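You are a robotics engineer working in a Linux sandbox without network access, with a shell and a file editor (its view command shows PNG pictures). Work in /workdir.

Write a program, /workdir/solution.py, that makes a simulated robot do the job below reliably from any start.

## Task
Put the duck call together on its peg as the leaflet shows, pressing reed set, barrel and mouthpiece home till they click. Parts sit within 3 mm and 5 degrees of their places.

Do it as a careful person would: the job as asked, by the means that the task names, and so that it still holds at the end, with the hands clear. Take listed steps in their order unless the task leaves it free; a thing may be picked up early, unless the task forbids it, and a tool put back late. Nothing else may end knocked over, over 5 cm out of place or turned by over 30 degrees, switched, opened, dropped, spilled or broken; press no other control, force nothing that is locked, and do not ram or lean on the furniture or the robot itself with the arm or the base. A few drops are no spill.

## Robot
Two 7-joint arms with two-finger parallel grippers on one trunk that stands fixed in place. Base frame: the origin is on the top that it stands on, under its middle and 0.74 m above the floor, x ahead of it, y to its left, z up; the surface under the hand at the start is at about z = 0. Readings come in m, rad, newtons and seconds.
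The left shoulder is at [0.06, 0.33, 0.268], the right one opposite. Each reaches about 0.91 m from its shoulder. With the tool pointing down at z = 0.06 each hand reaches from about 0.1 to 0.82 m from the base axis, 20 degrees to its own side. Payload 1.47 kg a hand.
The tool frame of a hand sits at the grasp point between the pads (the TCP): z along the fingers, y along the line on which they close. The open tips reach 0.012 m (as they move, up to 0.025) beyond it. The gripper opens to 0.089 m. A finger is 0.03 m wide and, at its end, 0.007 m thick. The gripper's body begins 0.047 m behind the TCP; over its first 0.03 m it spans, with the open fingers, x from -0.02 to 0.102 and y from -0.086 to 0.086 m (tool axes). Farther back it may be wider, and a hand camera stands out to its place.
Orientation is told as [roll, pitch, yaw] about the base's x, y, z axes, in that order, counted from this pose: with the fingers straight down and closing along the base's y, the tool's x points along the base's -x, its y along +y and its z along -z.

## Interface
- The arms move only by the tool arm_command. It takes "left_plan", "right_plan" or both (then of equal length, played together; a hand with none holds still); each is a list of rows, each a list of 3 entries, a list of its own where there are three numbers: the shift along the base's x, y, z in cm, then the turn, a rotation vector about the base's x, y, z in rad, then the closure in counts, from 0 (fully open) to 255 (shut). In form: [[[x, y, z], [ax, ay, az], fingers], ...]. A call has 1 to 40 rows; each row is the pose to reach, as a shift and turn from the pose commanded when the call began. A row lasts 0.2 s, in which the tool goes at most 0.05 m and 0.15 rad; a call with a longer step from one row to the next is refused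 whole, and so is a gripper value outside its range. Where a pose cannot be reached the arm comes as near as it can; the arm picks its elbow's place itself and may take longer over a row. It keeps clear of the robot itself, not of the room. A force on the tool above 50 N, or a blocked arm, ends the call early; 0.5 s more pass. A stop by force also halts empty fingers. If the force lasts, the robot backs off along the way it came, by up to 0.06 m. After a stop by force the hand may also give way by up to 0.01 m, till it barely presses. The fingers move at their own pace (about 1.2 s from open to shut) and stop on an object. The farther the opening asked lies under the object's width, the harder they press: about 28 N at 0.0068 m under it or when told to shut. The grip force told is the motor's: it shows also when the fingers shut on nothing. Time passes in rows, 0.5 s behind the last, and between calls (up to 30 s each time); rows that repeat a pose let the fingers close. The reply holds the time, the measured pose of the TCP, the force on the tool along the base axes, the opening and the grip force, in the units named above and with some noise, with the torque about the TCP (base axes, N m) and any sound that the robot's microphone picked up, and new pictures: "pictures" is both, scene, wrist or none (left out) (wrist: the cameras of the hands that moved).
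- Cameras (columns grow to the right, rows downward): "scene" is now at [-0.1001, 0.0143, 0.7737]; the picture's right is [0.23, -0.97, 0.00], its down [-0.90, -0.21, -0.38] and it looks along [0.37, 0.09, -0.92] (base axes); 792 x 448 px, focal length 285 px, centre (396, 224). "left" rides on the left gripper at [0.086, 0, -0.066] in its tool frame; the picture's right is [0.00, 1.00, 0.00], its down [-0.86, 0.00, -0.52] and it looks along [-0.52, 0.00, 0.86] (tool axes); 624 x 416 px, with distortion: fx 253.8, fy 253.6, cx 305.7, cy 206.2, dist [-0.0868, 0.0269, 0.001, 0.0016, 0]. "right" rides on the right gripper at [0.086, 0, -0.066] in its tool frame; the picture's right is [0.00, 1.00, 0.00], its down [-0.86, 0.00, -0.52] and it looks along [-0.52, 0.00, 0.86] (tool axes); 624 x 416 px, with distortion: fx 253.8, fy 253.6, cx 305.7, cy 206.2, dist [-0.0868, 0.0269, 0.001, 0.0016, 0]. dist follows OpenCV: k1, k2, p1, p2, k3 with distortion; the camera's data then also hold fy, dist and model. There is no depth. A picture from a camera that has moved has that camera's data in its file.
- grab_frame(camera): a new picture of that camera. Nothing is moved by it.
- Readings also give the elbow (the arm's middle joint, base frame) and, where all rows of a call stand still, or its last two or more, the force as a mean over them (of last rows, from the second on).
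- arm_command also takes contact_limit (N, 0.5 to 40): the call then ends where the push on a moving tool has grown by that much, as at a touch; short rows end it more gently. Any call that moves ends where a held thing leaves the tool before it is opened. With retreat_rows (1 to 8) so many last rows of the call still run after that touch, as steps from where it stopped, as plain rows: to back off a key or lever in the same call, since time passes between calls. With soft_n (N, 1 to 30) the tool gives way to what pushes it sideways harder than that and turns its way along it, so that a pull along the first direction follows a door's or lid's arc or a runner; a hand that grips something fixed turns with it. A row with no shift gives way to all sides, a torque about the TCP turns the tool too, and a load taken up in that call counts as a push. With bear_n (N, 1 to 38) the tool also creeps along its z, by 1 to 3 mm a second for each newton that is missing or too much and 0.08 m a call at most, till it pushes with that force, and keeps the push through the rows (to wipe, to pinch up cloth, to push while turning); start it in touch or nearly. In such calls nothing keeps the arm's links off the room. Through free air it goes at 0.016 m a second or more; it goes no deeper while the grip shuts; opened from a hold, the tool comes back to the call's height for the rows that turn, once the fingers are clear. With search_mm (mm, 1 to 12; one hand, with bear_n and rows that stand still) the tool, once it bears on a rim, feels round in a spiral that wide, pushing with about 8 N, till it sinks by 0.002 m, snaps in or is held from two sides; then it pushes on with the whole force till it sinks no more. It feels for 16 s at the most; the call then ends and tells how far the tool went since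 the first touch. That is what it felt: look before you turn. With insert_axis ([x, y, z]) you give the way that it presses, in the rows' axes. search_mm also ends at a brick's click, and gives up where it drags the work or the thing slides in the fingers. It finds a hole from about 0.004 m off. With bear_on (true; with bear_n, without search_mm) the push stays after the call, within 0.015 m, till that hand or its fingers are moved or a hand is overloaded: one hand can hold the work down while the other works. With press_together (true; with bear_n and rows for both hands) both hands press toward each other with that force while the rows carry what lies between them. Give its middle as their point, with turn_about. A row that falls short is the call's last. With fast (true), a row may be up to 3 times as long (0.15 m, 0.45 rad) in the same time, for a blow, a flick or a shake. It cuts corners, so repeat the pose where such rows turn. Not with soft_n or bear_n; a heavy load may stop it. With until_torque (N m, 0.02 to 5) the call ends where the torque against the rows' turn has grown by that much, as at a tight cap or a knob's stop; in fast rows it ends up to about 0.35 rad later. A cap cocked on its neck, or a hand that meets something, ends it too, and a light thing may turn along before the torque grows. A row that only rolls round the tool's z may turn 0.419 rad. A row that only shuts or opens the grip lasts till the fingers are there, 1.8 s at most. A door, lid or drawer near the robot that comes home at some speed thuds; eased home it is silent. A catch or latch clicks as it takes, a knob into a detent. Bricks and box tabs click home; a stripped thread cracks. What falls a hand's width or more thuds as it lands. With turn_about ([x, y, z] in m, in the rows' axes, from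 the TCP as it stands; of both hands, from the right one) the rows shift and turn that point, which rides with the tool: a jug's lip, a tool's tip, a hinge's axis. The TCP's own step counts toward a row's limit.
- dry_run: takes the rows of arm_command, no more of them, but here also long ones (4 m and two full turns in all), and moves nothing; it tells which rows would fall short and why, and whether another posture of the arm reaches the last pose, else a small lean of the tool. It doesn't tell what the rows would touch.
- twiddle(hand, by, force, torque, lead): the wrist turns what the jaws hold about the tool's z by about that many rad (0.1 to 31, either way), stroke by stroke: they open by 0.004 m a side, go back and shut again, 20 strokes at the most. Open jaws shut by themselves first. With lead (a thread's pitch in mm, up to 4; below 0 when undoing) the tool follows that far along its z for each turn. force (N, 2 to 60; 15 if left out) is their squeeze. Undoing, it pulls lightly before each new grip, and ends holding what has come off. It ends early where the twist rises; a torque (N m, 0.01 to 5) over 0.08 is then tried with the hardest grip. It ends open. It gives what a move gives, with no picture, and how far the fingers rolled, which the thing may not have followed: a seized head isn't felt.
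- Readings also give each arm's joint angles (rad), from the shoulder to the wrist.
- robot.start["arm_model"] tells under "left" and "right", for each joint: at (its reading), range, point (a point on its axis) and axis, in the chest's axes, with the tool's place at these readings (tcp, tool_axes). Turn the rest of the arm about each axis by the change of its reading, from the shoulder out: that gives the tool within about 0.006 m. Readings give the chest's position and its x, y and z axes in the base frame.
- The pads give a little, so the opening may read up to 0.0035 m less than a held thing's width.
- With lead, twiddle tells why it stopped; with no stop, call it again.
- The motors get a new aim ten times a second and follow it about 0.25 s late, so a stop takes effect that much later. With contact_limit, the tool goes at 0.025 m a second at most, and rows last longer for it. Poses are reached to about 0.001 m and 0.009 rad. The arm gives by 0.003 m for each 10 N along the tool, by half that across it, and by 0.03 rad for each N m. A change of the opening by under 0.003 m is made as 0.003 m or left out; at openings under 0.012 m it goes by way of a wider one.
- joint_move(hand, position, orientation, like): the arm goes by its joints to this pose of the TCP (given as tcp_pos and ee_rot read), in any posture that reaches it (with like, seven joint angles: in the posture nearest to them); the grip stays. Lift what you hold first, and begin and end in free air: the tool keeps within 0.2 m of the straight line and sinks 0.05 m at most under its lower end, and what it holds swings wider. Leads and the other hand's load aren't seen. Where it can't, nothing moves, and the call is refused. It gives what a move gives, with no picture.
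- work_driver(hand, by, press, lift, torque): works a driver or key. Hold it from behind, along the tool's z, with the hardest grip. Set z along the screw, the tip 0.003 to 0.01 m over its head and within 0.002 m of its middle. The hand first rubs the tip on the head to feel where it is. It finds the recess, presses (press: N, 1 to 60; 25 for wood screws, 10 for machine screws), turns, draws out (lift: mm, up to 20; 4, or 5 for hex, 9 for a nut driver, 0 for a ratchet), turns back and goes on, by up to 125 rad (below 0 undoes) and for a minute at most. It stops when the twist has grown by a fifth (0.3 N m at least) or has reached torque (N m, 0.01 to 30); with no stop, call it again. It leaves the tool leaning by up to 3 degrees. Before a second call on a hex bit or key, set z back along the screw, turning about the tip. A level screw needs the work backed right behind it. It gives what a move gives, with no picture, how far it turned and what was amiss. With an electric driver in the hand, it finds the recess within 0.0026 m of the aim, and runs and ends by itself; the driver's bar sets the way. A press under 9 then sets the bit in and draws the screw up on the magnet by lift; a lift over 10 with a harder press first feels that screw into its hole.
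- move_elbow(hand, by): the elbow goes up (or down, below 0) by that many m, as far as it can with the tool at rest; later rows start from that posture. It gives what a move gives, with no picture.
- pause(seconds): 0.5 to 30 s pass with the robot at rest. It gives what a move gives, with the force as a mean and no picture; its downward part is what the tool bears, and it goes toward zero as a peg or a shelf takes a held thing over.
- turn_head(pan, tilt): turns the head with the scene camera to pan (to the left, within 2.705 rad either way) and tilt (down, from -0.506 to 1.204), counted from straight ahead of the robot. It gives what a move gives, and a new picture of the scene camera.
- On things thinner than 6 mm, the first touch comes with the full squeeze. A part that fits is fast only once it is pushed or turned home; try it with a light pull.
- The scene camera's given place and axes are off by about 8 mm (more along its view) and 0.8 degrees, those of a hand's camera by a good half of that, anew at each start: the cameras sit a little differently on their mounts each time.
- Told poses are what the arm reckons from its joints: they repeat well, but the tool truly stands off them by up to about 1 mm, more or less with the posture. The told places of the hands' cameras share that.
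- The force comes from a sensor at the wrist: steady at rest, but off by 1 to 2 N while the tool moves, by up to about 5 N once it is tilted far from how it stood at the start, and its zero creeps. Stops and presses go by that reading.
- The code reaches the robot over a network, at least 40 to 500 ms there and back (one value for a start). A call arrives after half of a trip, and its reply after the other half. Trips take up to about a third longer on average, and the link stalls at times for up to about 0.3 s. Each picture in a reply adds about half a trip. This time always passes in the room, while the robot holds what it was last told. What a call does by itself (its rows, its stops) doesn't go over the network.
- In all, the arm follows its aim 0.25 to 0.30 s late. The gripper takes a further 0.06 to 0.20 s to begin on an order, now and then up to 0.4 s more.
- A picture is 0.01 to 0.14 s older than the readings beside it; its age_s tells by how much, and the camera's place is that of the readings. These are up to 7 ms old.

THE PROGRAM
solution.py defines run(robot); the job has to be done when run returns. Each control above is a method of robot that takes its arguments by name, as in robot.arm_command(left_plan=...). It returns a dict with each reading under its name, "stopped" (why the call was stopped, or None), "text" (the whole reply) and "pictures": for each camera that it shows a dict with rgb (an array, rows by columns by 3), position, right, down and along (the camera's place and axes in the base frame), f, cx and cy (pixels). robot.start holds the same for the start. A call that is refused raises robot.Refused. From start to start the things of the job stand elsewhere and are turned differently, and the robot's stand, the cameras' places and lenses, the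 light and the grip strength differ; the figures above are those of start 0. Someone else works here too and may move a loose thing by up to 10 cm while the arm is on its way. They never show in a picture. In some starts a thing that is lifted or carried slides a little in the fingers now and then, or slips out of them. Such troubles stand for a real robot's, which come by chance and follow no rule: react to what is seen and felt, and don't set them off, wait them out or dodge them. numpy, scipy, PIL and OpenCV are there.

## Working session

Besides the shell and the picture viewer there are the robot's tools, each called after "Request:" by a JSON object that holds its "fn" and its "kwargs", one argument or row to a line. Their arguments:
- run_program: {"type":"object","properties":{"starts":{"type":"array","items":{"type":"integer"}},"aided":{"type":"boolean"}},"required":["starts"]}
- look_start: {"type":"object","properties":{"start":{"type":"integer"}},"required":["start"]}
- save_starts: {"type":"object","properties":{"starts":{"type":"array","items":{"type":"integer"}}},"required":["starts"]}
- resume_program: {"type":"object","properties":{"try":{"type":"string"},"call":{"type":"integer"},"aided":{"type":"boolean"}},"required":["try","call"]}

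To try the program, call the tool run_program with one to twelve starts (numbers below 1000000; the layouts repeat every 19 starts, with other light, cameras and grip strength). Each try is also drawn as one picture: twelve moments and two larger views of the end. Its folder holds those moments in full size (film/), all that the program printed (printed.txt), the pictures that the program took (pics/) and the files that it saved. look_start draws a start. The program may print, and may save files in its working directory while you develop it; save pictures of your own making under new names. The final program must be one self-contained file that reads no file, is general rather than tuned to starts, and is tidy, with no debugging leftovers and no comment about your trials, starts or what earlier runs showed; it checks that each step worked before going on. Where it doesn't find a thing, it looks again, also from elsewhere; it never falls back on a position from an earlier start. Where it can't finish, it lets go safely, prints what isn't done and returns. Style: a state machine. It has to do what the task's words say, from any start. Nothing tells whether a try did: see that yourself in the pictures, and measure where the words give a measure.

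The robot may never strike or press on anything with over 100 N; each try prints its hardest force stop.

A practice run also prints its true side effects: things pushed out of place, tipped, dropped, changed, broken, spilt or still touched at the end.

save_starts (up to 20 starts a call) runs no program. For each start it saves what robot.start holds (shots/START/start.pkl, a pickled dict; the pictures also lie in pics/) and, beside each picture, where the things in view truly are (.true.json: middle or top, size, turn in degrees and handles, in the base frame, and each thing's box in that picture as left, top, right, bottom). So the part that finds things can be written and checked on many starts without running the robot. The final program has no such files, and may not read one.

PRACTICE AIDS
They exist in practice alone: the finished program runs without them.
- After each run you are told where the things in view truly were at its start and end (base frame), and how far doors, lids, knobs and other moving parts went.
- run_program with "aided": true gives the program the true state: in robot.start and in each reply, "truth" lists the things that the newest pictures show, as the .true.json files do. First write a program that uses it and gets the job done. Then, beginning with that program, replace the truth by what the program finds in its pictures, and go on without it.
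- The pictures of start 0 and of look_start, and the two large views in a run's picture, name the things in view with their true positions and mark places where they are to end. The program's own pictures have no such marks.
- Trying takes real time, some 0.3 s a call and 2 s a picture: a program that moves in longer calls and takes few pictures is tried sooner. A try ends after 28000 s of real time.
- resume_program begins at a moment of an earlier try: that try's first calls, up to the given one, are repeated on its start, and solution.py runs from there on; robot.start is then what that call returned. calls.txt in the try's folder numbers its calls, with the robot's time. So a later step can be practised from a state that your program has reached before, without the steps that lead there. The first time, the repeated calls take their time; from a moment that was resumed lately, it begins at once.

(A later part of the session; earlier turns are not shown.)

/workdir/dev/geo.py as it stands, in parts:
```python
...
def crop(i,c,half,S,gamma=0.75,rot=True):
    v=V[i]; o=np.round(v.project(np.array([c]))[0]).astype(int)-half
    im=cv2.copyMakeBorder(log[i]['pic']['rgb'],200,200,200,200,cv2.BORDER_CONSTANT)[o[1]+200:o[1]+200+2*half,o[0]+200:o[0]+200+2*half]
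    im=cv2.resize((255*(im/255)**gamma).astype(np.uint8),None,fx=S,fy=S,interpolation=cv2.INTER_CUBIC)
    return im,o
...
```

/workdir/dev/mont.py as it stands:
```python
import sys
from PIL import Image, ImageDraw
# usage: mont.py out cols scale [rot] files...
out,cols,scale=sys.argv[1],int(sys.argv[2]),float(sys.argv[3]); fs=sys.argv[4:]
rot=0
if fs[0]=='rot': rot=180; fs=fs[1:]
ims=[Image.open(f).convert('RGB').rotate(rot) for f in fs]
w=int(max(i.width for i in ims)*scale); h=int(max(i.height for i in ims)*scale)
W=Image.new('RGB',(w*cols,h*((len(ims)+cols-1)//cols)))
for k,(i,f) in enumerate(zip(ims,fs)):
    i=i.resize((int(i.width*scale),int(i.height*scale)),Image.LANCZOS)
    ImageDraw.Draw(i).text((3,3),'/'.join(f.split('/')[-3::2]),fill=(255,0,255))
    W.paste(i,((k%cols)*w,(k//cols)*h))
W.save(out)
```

Request:
{"fn": "run_program", "kwargs": {
  "starts": [210,211,212,213,214,215,216,217,218,219],
  "aided": false
}}

```text
start 210: the program ran to its end; ended at 722 s after 505 calls; force stops 0; side effects: none; picture: runs/035_start210/film.png
truly, at the start (base frame, m): call insert middle [0.367, -0.016, 0.032], turned -129.0 degrees; brass band middle [0.306, -0.171, 0.006], turned 126.0 degrees; reed set middle [0.228, 0.2, 0.008], turned 70.0 degrees; call barrel middle [0.339, 0.207, 0.016], turned -98.0 degrees; mouthpiece middle [0.175, 0.098, 0.014], turned -151.0 degrees; leaflet middle [0.53, -0.167, 0.133], turned -92.0 degrees; pump cover middle [0.27, 0.56, 0.139], turned -90.0 degrees; leaflet middle [0.539, 0.56, 0.133], turned -90.0 degrees; new impeller middle [0.23, 0.39, 0.012], turned -90.0 degrees
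truly, at the end (base frame, m): call insert middle [0.25, -0.04, 0.05], turned 109.0 degrees; brass band middle [0.25, -0.04, 0.12], turned 122.0 degrees; reed set middle [0.25, -0.04, 0.096], turned -88.0 degrees; call barrel middle [0.25, -0.04, 0.1], turned 23.0 degrees; mouthpiece middle [0.25, -0.04, 0.14], turned -159.0 degrees; pump cover middle [0.27, 0.56, 0.139], turned -90.0 degrees; leaflet middle [0.19, -0.811, 0.133], turned 0.0 degrees; scrap tray middle [0.32, 0.76, 0.011], turned -90.0 degrees; leaflet middle [0.539, 0.56, 0.133], turned -90.0 degrees
The duck call is together.

start 211: the program ran to its end; ended at 747 s after 483 calls; force stops 0; side effects: none; picture: runs/035_start211/film.png
truly, at the start (base frame, m): call insert middle [0.289, -0.114, 0.032], turned -78.0 degrees; brass band middle [0.186, 0.124, 0.006], turned 25.0 degrees; reed set middle [0.259, 0.109, 0.008], turned 175.0 degrees; call barrel middle [0.367, -0.17, 0.016], turned 53.0 degrees; mouthpiece middle [0.382, 0.243, 0.014], turned 164.0 degrees; pump cover middle [0.27, 0.56, 0.139], turned -90.0 degrees; leaflet middle [0.539, 0.56, 0.133], turned -90.0 degrees; scrap tray middle [0.32, 0.76, 0.011], turned -90.0 degrees; leaflet middle [0.539, -0.079, 0.133], turned -86.0 degrees
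truly, at the end (base frame, m): call insert middle [0.25, -0.04, 0.05], turned -7.0 degrees; brass band middle [0.25, -0.041, 0.12], turned 2.0 degrees; call barrel middle [0.25, -0.04, 0.1], turned 50.0 degrees; mouthpiece middle [0.25, -0.04, 0.14], turned 136.0 degrees; pump cover middle [0.27, 0.56, 0.139], turned -90.0 degrees; leaflet middle [0.19, -0.811, 0.133], turned 0.0 degrees; scrap tray middle [0.32, 0.76, 0.011], turned -90.0 degrees; leaflet middle [0.539, 0.56, 0.133], turned -90.0 degrees
The duck call is together.

start 212: the program ran to its end; ended at 689 s after 471 calls; force stops 0; side effects: none; picture: runs/035_start212/film.png
truly, at the start (base frame, m): call insert middle [0.106, -0.091, 0.032], turned 5.0 degrees; brass band middle [0.306, 0.079, 0.006], turned -165.0 degrees; reed set middle [0.258, -0.023, 0.008], turned -163.0 degrees; call barrel middle [0.105, 0.129, 0.016], turned -63.0 degrees; mouthpiece middle [0.204, 0.174, 0.014], turned 22.0 degrees; leaflet middle [0.479, 0.136, 0.133], turned -101.0 degrees; leaflet middle [0.489, 0.66, 0.133], turned -90.0 degrees; pump cover middle [0.22, 0.66, 0.139], turned -90.0 degrees
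truly, at the end (base frame, m): call insert middle [0.2, 0.06, 0.05], turned 147.0 degrees; brass band middle [0.199, 0.06, 0.12], turned -161.0 degrees; reed set middle [0.2, 0.06, 0.096], turned -89.0 degrees; call barrel middle [0.2, 0.06, 0.1], turned -134.0 degrees; mouthpiece middle [0.2, 0.06, 0.14], turned 16.0 degrees; pump cover middle [0.22, 0.66, 0.139], turned -90.0 degrees; leaflet middle [0.489, 0.66, 0.133], turned -90.0 degrees; leaflet middle [0.14, -0.711, 0.133], turned 0.0 degrees; scrap tray middle [0.27, 0.86, 0.011], turned -90.0 degrees
The duck call is together.

start 213: the program ran to its end; ended at 666 s after 478 calls; force stops 0; side effects: none; picture: runs/035_start213/film.png
truly, at the start (base frame, m): call insert middle [0.081, -0.106, 0.032], turned -109.0 degrees; brass band middle [0.249, -0.319, 0.006], turned 155.0 degrees; reed set middle [0.164, 0.038, 0.008], turned -165.0 degrees; call barrel middle [0.295, -0.063, 0.016], turned 105.0 degrees; mouthpiece middle [0.205, 0.125, 0.014], turned 8.0 degrees; leaflet middle [0.505, -0.022, 0.133], turned -86.0 degrees
truly, at the end (base frame, m): call insert middle [0.2, -0.09, 0.05], turned -9.0 degrees; brass band middle [0.199, -0.09, 0.12], turned 141.0 degrees; reed set middle [0.2, -0.09, 0.096], turned -90.0 degrees; call barrel middle [0.2, -0.09, 0.1], turned -144.0 degrees; mouthpiece middle [0.2, -0.09, 0.14], turned 8.0 degrees; pump cover middle [0.22, 0.51, 0.139], turned -90.0 degrees; scrap tray middle [0.27, 0.71, 0.011], turned -90.0 degrees; leaflet middle [0.14, -0.861, 0.133], turned 0.0 degrees; leaflet middle [0.489, 0.51, 0.133], turned -90.0 degrees
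The duck call is together.

start 214: the program ran to its end; ended at 733 s after 494 calls; force stops 0; side effects: none; picture: runs/035_start214/film.png
truly, at the start (base frame, m): call insert middle [0.289, 0.029, 0.032], turned 110.0 degrees; brass band middle [0.357, -0.131, 0.006], turned -74.0 degrees; reed set middle [0.222, -0.12, 0.008], turned -70.0 degrees; call barrel middle [0.093, -0.104, 0.016], turned 151.0 degrees; mouthpiece middle [0.274, 0.195, 0.014], turned -79.0 degrees; leaflet middle [0.528, -0.138, 0.133], turned -91.0 degrees
truly, at the end (base frame, m): call insert middle [0.25, -0.04, 0.05], turned 175.0 degrees; brass band middle [0.25, -0.04, 0.12], turned -71.0 degrees; reed set middle [0.25, -0.04, 0.096], turned -90.0 degrees; call barrel middle [0.25, -0.04, 0.1], turned -37.0 degrees; mouthpiece middle [0.25, -0.04, 0.14], turned -81.0 degrees; pump cover middle [0.27, 0.56, 0.139], turned -90.0 degrees; leaflet middle [0.19, -0.811, 0.133], turned 0.0 degrees; scrap tray middle [0.32, 0.76, 0.011], turned -90.0 degrees; leaflet middle [0.539, 0.56, 0.133], turned -90.0 degrees
pick: a move was stopped: stopped in row 4 (left hand): the held thing left the tool; the commanded pose is now the measured one
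The duck call is together.

start 215: the program ran to its end; ended at 880 s after 549 calls; force stops 0; side effects: none; picture: runs/035_start215/film.png
truly, at the start (base frame, m): call insert middle [0.161, 0.129, 0.032], turned 133.0 degrees; brass band middle [0.215, -0.111, 0.006], turned 164.0 degrees; reed set middle [0.058, 0.088, 0.008], turned 156.0 degrees; call barrel middle [0.271, 0.252, 0.016], turned -89.0 degrees; mouthpiece middle [0.118, 0.017, 0.014], turned 110.0 degrees; leaflet middle [0.458, -0.018, 0.133], turned -78.0 degrees; leaflet middle [0.489, 0.61, 0.133], turned -90.0 degrees
truly, at the end (base frame, m): call insert middle [0.2, 0.01, 0.05], turned 9.0 degrees; brass band middle [0.2, 0.01, 0.12], turned 159.0 degrees; reed set middle [0.2, 0.01, 0.096], turned -90.0 degrees; call barrel middle [0.2, 0.01, 0.1], turned -3.0 degrees; mouthpiece middle [0.2, 0.01, 0.14], turned 115.0 degrees; pump cover middle [0.22, 0.61, 0.139], turned -90.0 degrees; leaflet middle [0.489, 0.61, 0.133], turned -90.0 degrees; leaflet middle [0.14, -0.761, 0.133], turned 0.0 degrees; scrap tray middle [0.27, 0.81, 0.011], turned -90.0 degrees
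The duck call is together.

start 216: the program ran to its end; ended at 817 s after 527 calls; force stops 0; side effects: none; picture: runs/035_start216/film.png
truly, at the start (base frame, m): call insert middle [0.152, -0.013, 0.032], turned 42.0 degrees; brass band middle [0.069, -0.077, 0.006], turned -145.0 degrees; reed set middle [0.294, -0.123, 0.008], turned -128.0 degrees; call barrel middle [0.379, -0.072, 0.016], turned -144.0 degrees; mouthpiece middle [0.193, -0.149, 0.014], turned -16.0 degrees; leaflet middle [0.558, -0.064, 0.133], turned -84.0 degrees
truly, at the end (base frame, m): call insert middle [0.25, -0.04, 0.05], turned 172.0 degrees; brass band middle [0.25, -0.04, 0.12], turned -139.0 degrees; call barrel middle [0.25, -0.04, 0.1], turned -42.0 degrees; mouthpiece middle [0.25, -0.04, 0.14], turned 0.0 degrees; pump cover middle [0.27, 0.56, 0.139], turned -90.0 degrees; leaflet middle [0.19, -0.811, 0.133], turned 0.0 degrees; scrap tray middle [0.32, 0.76, 0.011], turned -90.0 degrees; leaflet middle [0.539, 0.56, 0.133], turned -90.0 degrees
The duck call is together.

start 217: the program ran to its end; ended at 786 s after 515 calls; force stops 0; side effects: none; picture: runs/035_start217/film.png
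truly, at the start (base frame, m): call insert middle [0.23, -0.2, 0.032], turned 112.0 degrees; brass band middle [0.079, -0.099, 0.006], turned -151.0 degrees; reed set middle [0.172, -0.087, 0.008], turned 47.0 degrees; call barrel middle [0.157, 0.086, 0.016], turned 50.0 degrees; mouthpiece middle [0.317, 0.001, 0.014], turned -19.0 degrees; leaflet middle [0.553, 0.04, 0.133], turned -87.0 degrees
truly, at the end (base frame, m): call insert middle [0.25, -0.04, 0.05], turned -23.0 degrees; brass band middle [0.25, -0.041, 0.12], turned -145.0 degrees; call barrel middle [0.25, -0.04, 0.1], turned -152.0 degrees; mouthpiece middle [0.25, -0.04, 0.14], turned -36.0 degrees; pump cover middle [0.27, 0.56, 0.139], turned -90.0 degrees; leaflet middle [0.19, -0.811, 0.133], turned 0.0 degrees; scrap tray middle [0.32, 0.76, 0.011], turned -90.0 degrees; leaflet middle [0.539, 0.56, 0.133], turned -90.0 degrees
The duck call is together.

start 218: the program ran to its end; ended at 687 s after 471 calls; force stops 0; side effects: none; picture: runs/035_start218/film.png
truly, at the start (base frame, m): call insert middle [0.326, -0.07, 0.032], turned -104.0 degrees; brass band middle [0.216, -0.331, 0.006], turned -81.0 degrees; reed set middle [0.173, -0.101, 0.008], turned 49.0 degrees; call barrel middle [0.22, -0.212, 0.016], turned 13.0 degrees; mouthpiece middle [0.269, 0.043, 0.014], turned 77.0 degrees; leaflet middle [0.49, -0.014, 0.133], turned -90.0 degrees
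truly, at the end (base frame, m): call insert middle [0.25, -0.09, 0.05], turned -62.0 degrees; brass band middle [0.249, -0.089, 0.12], turned -87.0 degrees; call barrel middle [0.25, -0.09, 0.1], turned -15.0 degrees; mouthpiece middle [0.25, -0.09, 0.14], turned 40.0 degrees; pump cover middle [0.27, 0.51, 0.139], turned -90.0 degrees; leaflet middle [0.19, -0.861, 0.133], turned 0.0 degrees; scrap tray middle [0.32, 0.71, 0.011], turned -90.0 degrees; leaflet middle [0.539, 0.51, 0.133], turned -90.0 degrees
The duck call is together.

start 219: the program ran to its end; ended at 768 s after 518 calls; force stops 0; side effects: none; picture: runs/035_start219/film.png
truly, at the start (base frame, m): call insert middle [0.312, -0.106, 0.032], turned -176.0 degrees; brass band middle [0.229, -0.083, 0.006], turned 86.0 degrees; reed set middle [0.188, -0.018, 0.008], turned -35.0 degrees; call barrel middle [0.213, 0.173, 0.016], turned 89.0 degrees; mouthpiece middle [0.08, 0.124, 0.014], turned 71.0 degrees; leaflet middle [0.541, -0.008, 0.133], turned -81.0 degrees; new impeller middle [0.23, 0.44, 0.012], turned -90.0 degrees; pump cover middle [0.27, 0.61, 0.139], turned -90.0 degrees; leaflet middle [0.539, 0.61, 0.133], turned -90.0 degrees
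truly, at the end (base frame, m): call insert middle [0.25, 0.01, 0.05], turned -75.0 degrees; brass band middle [0.249, 0.01, 0.12], turned 115.0 degrees; call barrel middle [0.25, 0.01, 0.1], turned -34.0 degrees; mouthpiece middle [0.25, 0.01, 0.14], turned 52.0 degrees; pump cover middle [0.27, 0.61, 0.139], turned -90.0 degrees; leaflet middle [0.19, -0.761, 0.133], turned 0.0 degrees; leaflet middle [0.539, 0.61, 0.133], turned -90.0 degrees; scrap tray middle [0.32, 0.81, 0.011], turned -90.0 degrees
The duck call is together.
```

```bash
cd /workdir && for s in 211 214 216 217 218 219; do echo "== $s"; ls runs/035_start$s/pics/*.png | xargs -n1 basename | sed 's/.png//; s/_left/L/; s/_right/R/' | tr '\n' ' '; echo; done; grep -il "snap\|click" runs/035_start210/* 2>/dev/null; head -5 runs/035_start214/calls.txt; grep -v "arm_command$\|joint_move$\|pause$\|grab_frame$\|dry_run$" runs/035_start214/calls.txt | head; sed -n 395,404p solution.py; sed -n 1359,1378p solution.py; cat dev/data.py | head -60
```

```text
== 211
000L 000R 000_scene 012L 017L 024L 033R 038R 045R 051R 055R 064L 069L 075L 079L 126L 133L 139L 189L 193L 197L 202L 224L 229L 240R 245R 307R 311R 356R 360R 365R 370R 413R 423L 428L 485L 530L 
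== 214
000L 000R 000_scene 009L 014L 020L 030R 035R 041R 046R 051R 058L 063L 069L 075L 081L 124L 134R 140R 201R 206R 210R 229R 234R 245L 248L 309L 357L 364L 369L 377L 385R 390R 396R 437R 443R 448R 500R 539R 
== 216
000L 000R 000_scene 009L 014L 021L 030R 035R 042R 048R 053R 062L 067L 073L 079L 130L 137L 142L 191L 195L 199L 220L 224L 248L 252L 273L 278L 284L 290L 348L 352L 356L 402L 406L 412L 416L 469L 475L 480L 533L 575L 
== 217
000L 000R 000_scene 009L 014L 021L 030R 035R 042R 047R 052R 061L 066L 072L 078L 132L 141R 147R 197R 202R 206R 210R 215R 238R 243R 249R 255R 318R 322R 363R 373L 378L 444L 450L 455L 522L 563L 
== 218
000L 000R 000_scene 010L 015L 021L 030R 035R 041R 046R 052R 060L 065L 071L 076L 118L 131R 139R 142R 191R 195R 200R 204R 227R 231R 241L 246L 312L 354L 358L 363L 369L 405L 412L 417L 473L 516L 
== 219
000L 000R 000_scene 010L 015L 022L 031R 036R 042R 047R 052R 059L 064L 070L 076L 125L 132L 135L 168L 174L 180L 231L 235L 239L 263L 267L 275L 280L 348L 352L 393L 399L 405L 455L 463R 468R 523R 565R 
runs/035_start210/solution.py
1 1.2 s joint_move
2 3.0 s joint_move
3 6.8 s joint_move
4 10.6 s joint_move
5 11.7 s arm_command
            berth = 0.012 * (shape in COLUMNS) * (1 - exempt)
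            near = np.minimum(near, shape.distance(centres) - berth)
        return near - radii

    def call(self, control, **arguments):
        self.reading = getattr(self.robot, control)(**arguments)
        self.clicks += any(sound in str(self.reading.get("heard")) for sound in ("snap", "click"))
        return self.reading


    def fit_on_stack(self, part, views):
        """The pose at or over its seat that best matches a part in the pictures, and how well."""
        shown, top = REED_HEAD if part is REED else part, part.seat + part.length
        taller = [np.maximum(pose(piece), (-1, -1, top)) for other, pose in self.stack.items()
                  for piece in other.pieces if other is not part and pose(piece)[:, 2].max() > top]
        for view in views:
            view.hidden = view.robot | (view.paint(taller) > 0)

        def colour_match(pose):
            return np.mean([overlap(shown, pose, view)[0] for view in views])

        poses = [Pose(self.peg + (part.seat + rise) * Z, turn(Z * yaw))
                 for rise in np.arange(0, part.clear - part.seat + 0.002, 0.003)[:9]
                 for yaw in (HEADINGS if part is REED else (0,))]
        spread, reaches = (0.0007, 0.0007, 0.003, 0.02, 0.02, 0.3), np.array((2, 1, 1, 1)) * MM
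        fits = [fit(shown, pose, views, Pose(pose.p), spread, reaches)
                for pose in sorted(poses, key=colour_match)[-6:]]
        return max(((pose, colour_match(pose) * (0.4 + 0.6 * support)) for pose, support in fits),
                   key=lambda f: f[1])

import sys,glob,pickle,os; sys.path.insert(0,'/workdir/dev')
for f in sorted(glob.glob('/workdir/dev/src/*.py')): exec(compile(open(f).read(),f,'exec'))
np.set_printoptions(precision=3,suppress=True,linewidth=200)
TN={'insert':'call insert','reed set':'reed set','barrel':'call barrel','band':'brass band','mouthpiece':'mouthpiece'}
def ba_mount(x): return Pose(NOMINAL_MOUNT.p+x[:3]*MM,turn(x[3:6]*DEG)@NOMINAL_MOUNT.R)
def true_pose(part,T):
    t=[t for t in T if t['name']==TN[part.name]]
    if not t: return None
    t=t[0]; a=(t['yaw']-90)*DEG; k=t['tilt']*DEG
    ax=np.array([np.cos(a)*np.sin(k),np.sin(a)*np.sin(k),np.cos(k)])
    if part is REED: ax[:2]*=-1
    R=swing(Z,ax)
    if part is REED and abs(ax[2])<0.5: R=np.c_[unit(Z-ax*ax[2]),np.cross(ax,unit(Z-ax*ax[2])),ax]
    return Pose(np.array(t['centre'])-ax*part.length/2,R)
def load006(s):
    L=pickle.load(open(f'/workdir/runs/006_start{s}/log.pkl','rb')); R=pickle.load(open(f'/workdir/runs/006_start{s}/ba.pkl','rb'))
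    for e in L: e['mount']=ba_mount(R[e['hand'],'tcp'])
    return L
def view_of(e,mount=None): return View(e['pic'],Pose(*e['pose']),e['w'],mount or e['mount'])
def dots(im,uv,S,o=(0,0),c=(255,0,255)):
    for q in uv: cv2.circle(im,tuple(np.round((q-o+.5)*S-.5).astype(int).tolist()),1,c,-1)
def zoom(rgb,c,half,S):
    o=np.round(c).astype(int)-half; o=np.clip(o,-250,[800,600]); im=cv2.copyMakeBorder(rgb,400,400,400,400,cv2.BORDER_CONSTANT)[o[1]+400:o[1]+400+2*half,o[0]+400:o[0]+400+2*half]
    return cv2.resize((255*(np.clip(im,0,255)/255)**0.75).astype(np.uint8),None,fx=S,fy=S,interpolation=cv2.INTER_CUBIC),o
def sheet(ims,cols,path='/workdir/view/a.png'):
    ims=list(ims)+[0*ims[0]]*(-len(ims)%cols); cv2.imwrite(path,np.vstack([np.hstack(ims[i:i+cols]) for i in range(0,len(ims),cols)])[:,:,::-1])
def loadrun(name):
    d=glob.glob(f'/workdir/runs/{name}*')[0]; D=pickle.load(open(d+'/log.pkl','rb'))
    for e in D['log']:
        e['pic']['rgb']=cv2.imdecode(e['pic']['png'],1); e['mount']=Pose(*e['mount'])
        e['held']=e['held'] and Pose(*e['held'])
    return D
def studied(e,mount=None):
    v=view_of(e,mount); v.study(e['way']); return v
ALL={p.name:p for p in PARTS+(BLOCK,SOCKET)}
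def job_at(run,i,D=None):
    import mock,types
    D=D or loadrun(run); e=D['log'][i]; S=types.SimpleNamespace(**globals())
    J=Job(mock.Mock(int(run.split('start')[1])%19,S)); sc=J.scene
    sc.room.full=np.unpackbits(D['full'])[:len(sc.room.full)]>0; sc.room.measure()
    sc.places={ALL[k]:Pose(*p) for k,p in e['places'].items()}; sc.stack={ALL[k]:Pose(*p) for k,p in e['stack'].items()}; sc.publish()
    J.home=[p for p in PARTS[:PARTS.index(ALL[e['part']])]]
    for h,a in J.rig.arms.items(): J.rig.reading=J.rig.robot.set(h,e['q'][h] if 'q' in e else a.parked())
    return J
```

View /workdir/runs/035_start214/film.png

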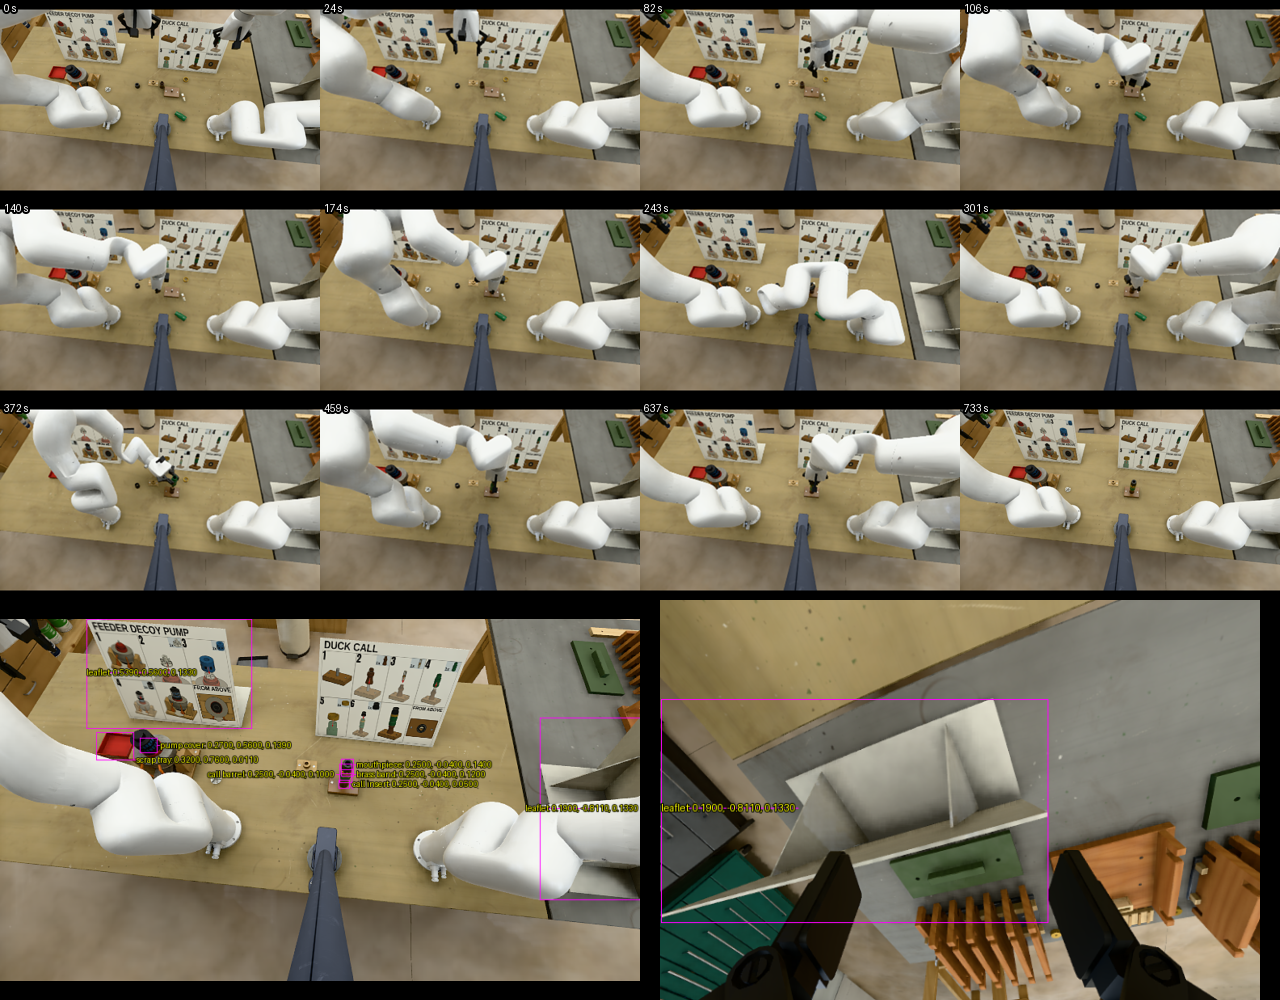

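```bash
cd /workdir && R=runs/035_start; python3 dev/mont.py /tmp/m2.png 3 0.66 ${R}214/pics/{364,369,377}_left.png ${R}214/pics/{385,390,396}_right.png
python3 - <<'EOF'
from PIL import Image, ImageDraw
rows=[('034_start203',None),]
import glob
sets={'211':['224_left','229_left'],'216':['248_left','252_left'],'217':['238_right','243_right'],'218':['227_right','231_right'],'219':['263_left','267_left'],'214':['229_right','234_right']}
W=Image.new('RGB',(4*312,3*312))
k=0
for s,fs in sets.items():
    for f in fs:
        im=Image.open(f'/workdir/runs/035_start{s}/pics/{f}.png').convert('RGB').crop((306-78,206-110,306+78,206+46)).resize((312,312),Image.BICUBIC)
        ImageDraw.Draw(im).text((3,3),s+' '+f,fill=(255,0,255)); W.paste(im,((k%4)*312,(k//4)*312)); k+=1
W.save('/tmp/m3.png')
EOF
```

```text
(no output)
```

View /tmp/m2.png

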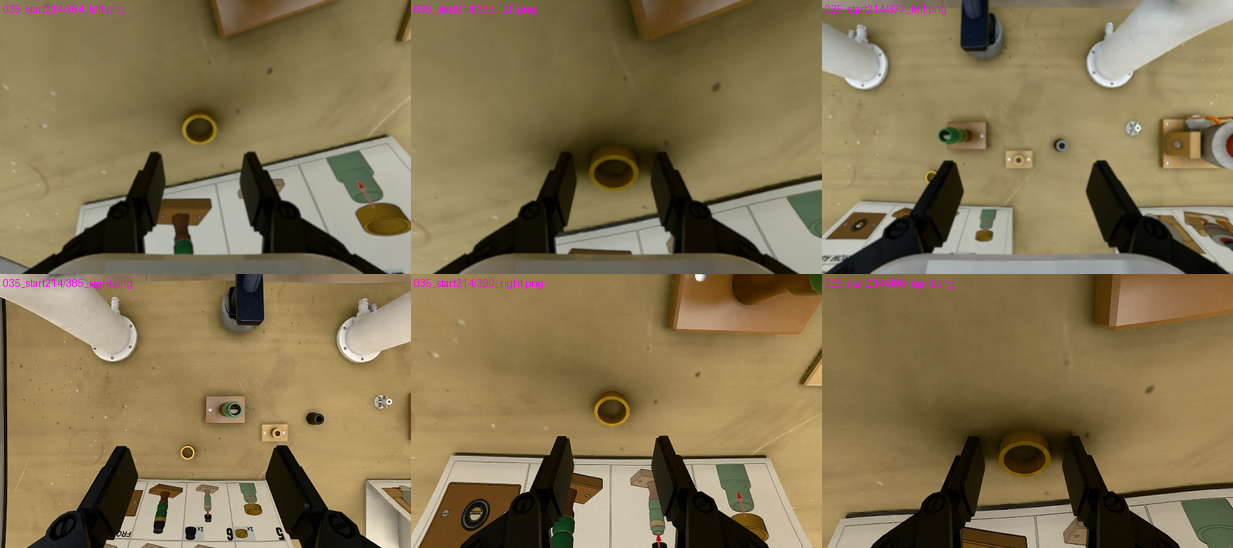

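View /tmp/m3.png

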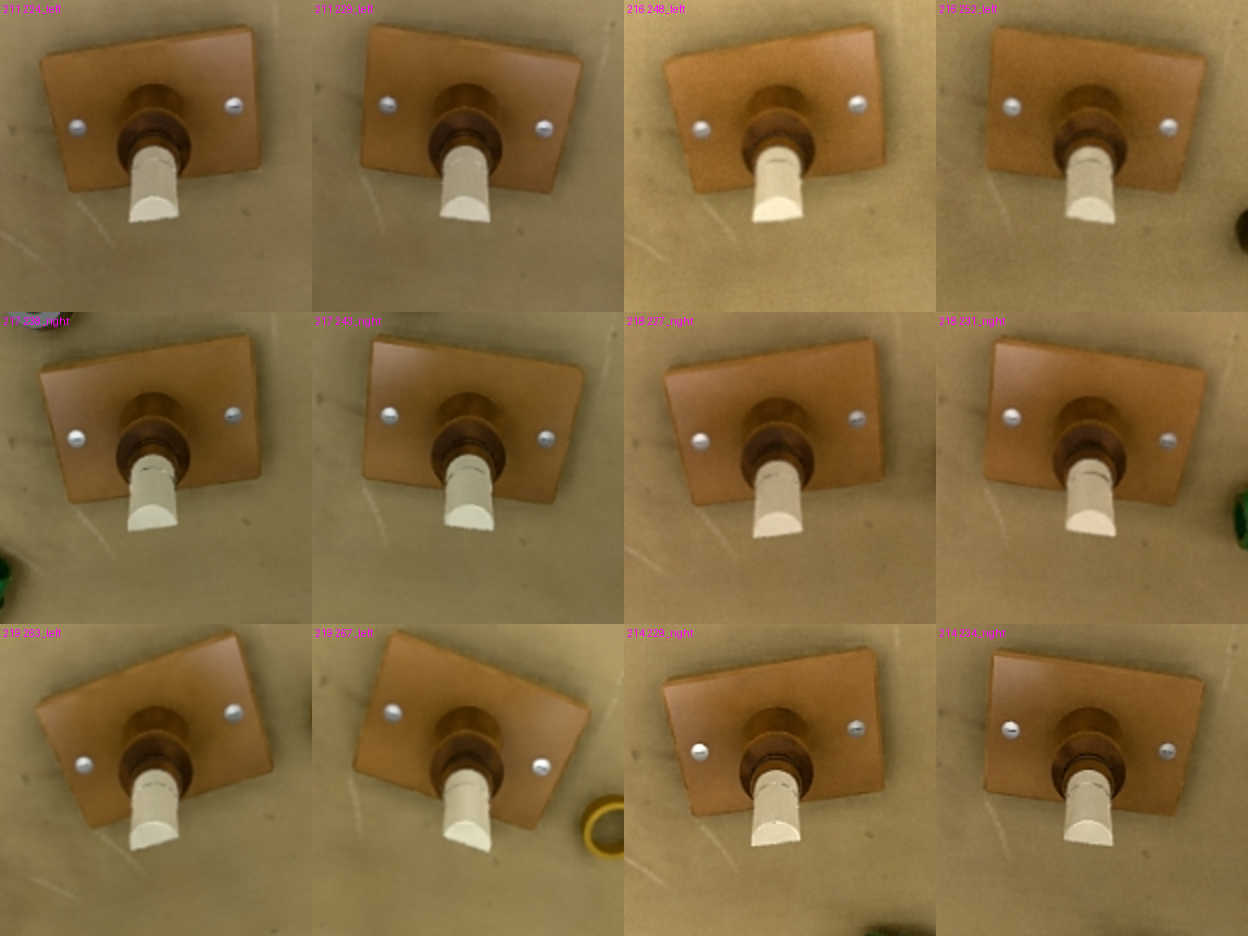

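```bash
cd /workdir && md5sum solution.py runs/034_start200/solution.py runs/035_start219/solution.py && python3 -m py_compile solution.py && grep -n -i "truth\|open(\|pickle\|imwrite\|debug\|TODO" solution.py; sed -n 1,30p solution.py
```

```text
75b4cdae2494c7ca300402ee82e90202  solution.py
75b4cdae2494c7ca300402ee82e90202  runs/034_start200/solution.py
75b4cdae2494c7ca300402ee82e90202  runs/035_start219/solution.py
"""Puts the duck call together on its peg: insert, reed set, barrel, band, mouthpiece.

The hand cameras find the things by fitting their outlines. The state machine (class Job) runs

    survey -> sight_peg -> seek -> approach -> pick -> carry -> fit_on -> check -> seek ...

with press (till a part has clicked and sits square) and align (the reed set's turn) after check.
A part that cannot be taken goes to inspect, one that is held badly to set_down. Any setback leads
to recover, and the job ends in leave.

Lengths are in metres and angles in radians, in the robot's base frame unless said otherwise.
"""
from collections import namedtuple
from itertools import chain

import cv2
import numpy as np
from scipy import ndimage
from scipy.spatial.transform import Rotation

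HANDS = ("left", "right")
SIDE = {"left": 1.0, "right": -1.0}
X, Y, Z = np.eye(3)
DOWN = np.diag([-1.0, 1.0, -1.0])      # tool axes with the fingers down, closing along y
MM = 0.001
DEG = np.pi / 180
HEADINGS = np.arange(12) * np.pi / 6


# ---------------------------------------------------------------- geometry
```

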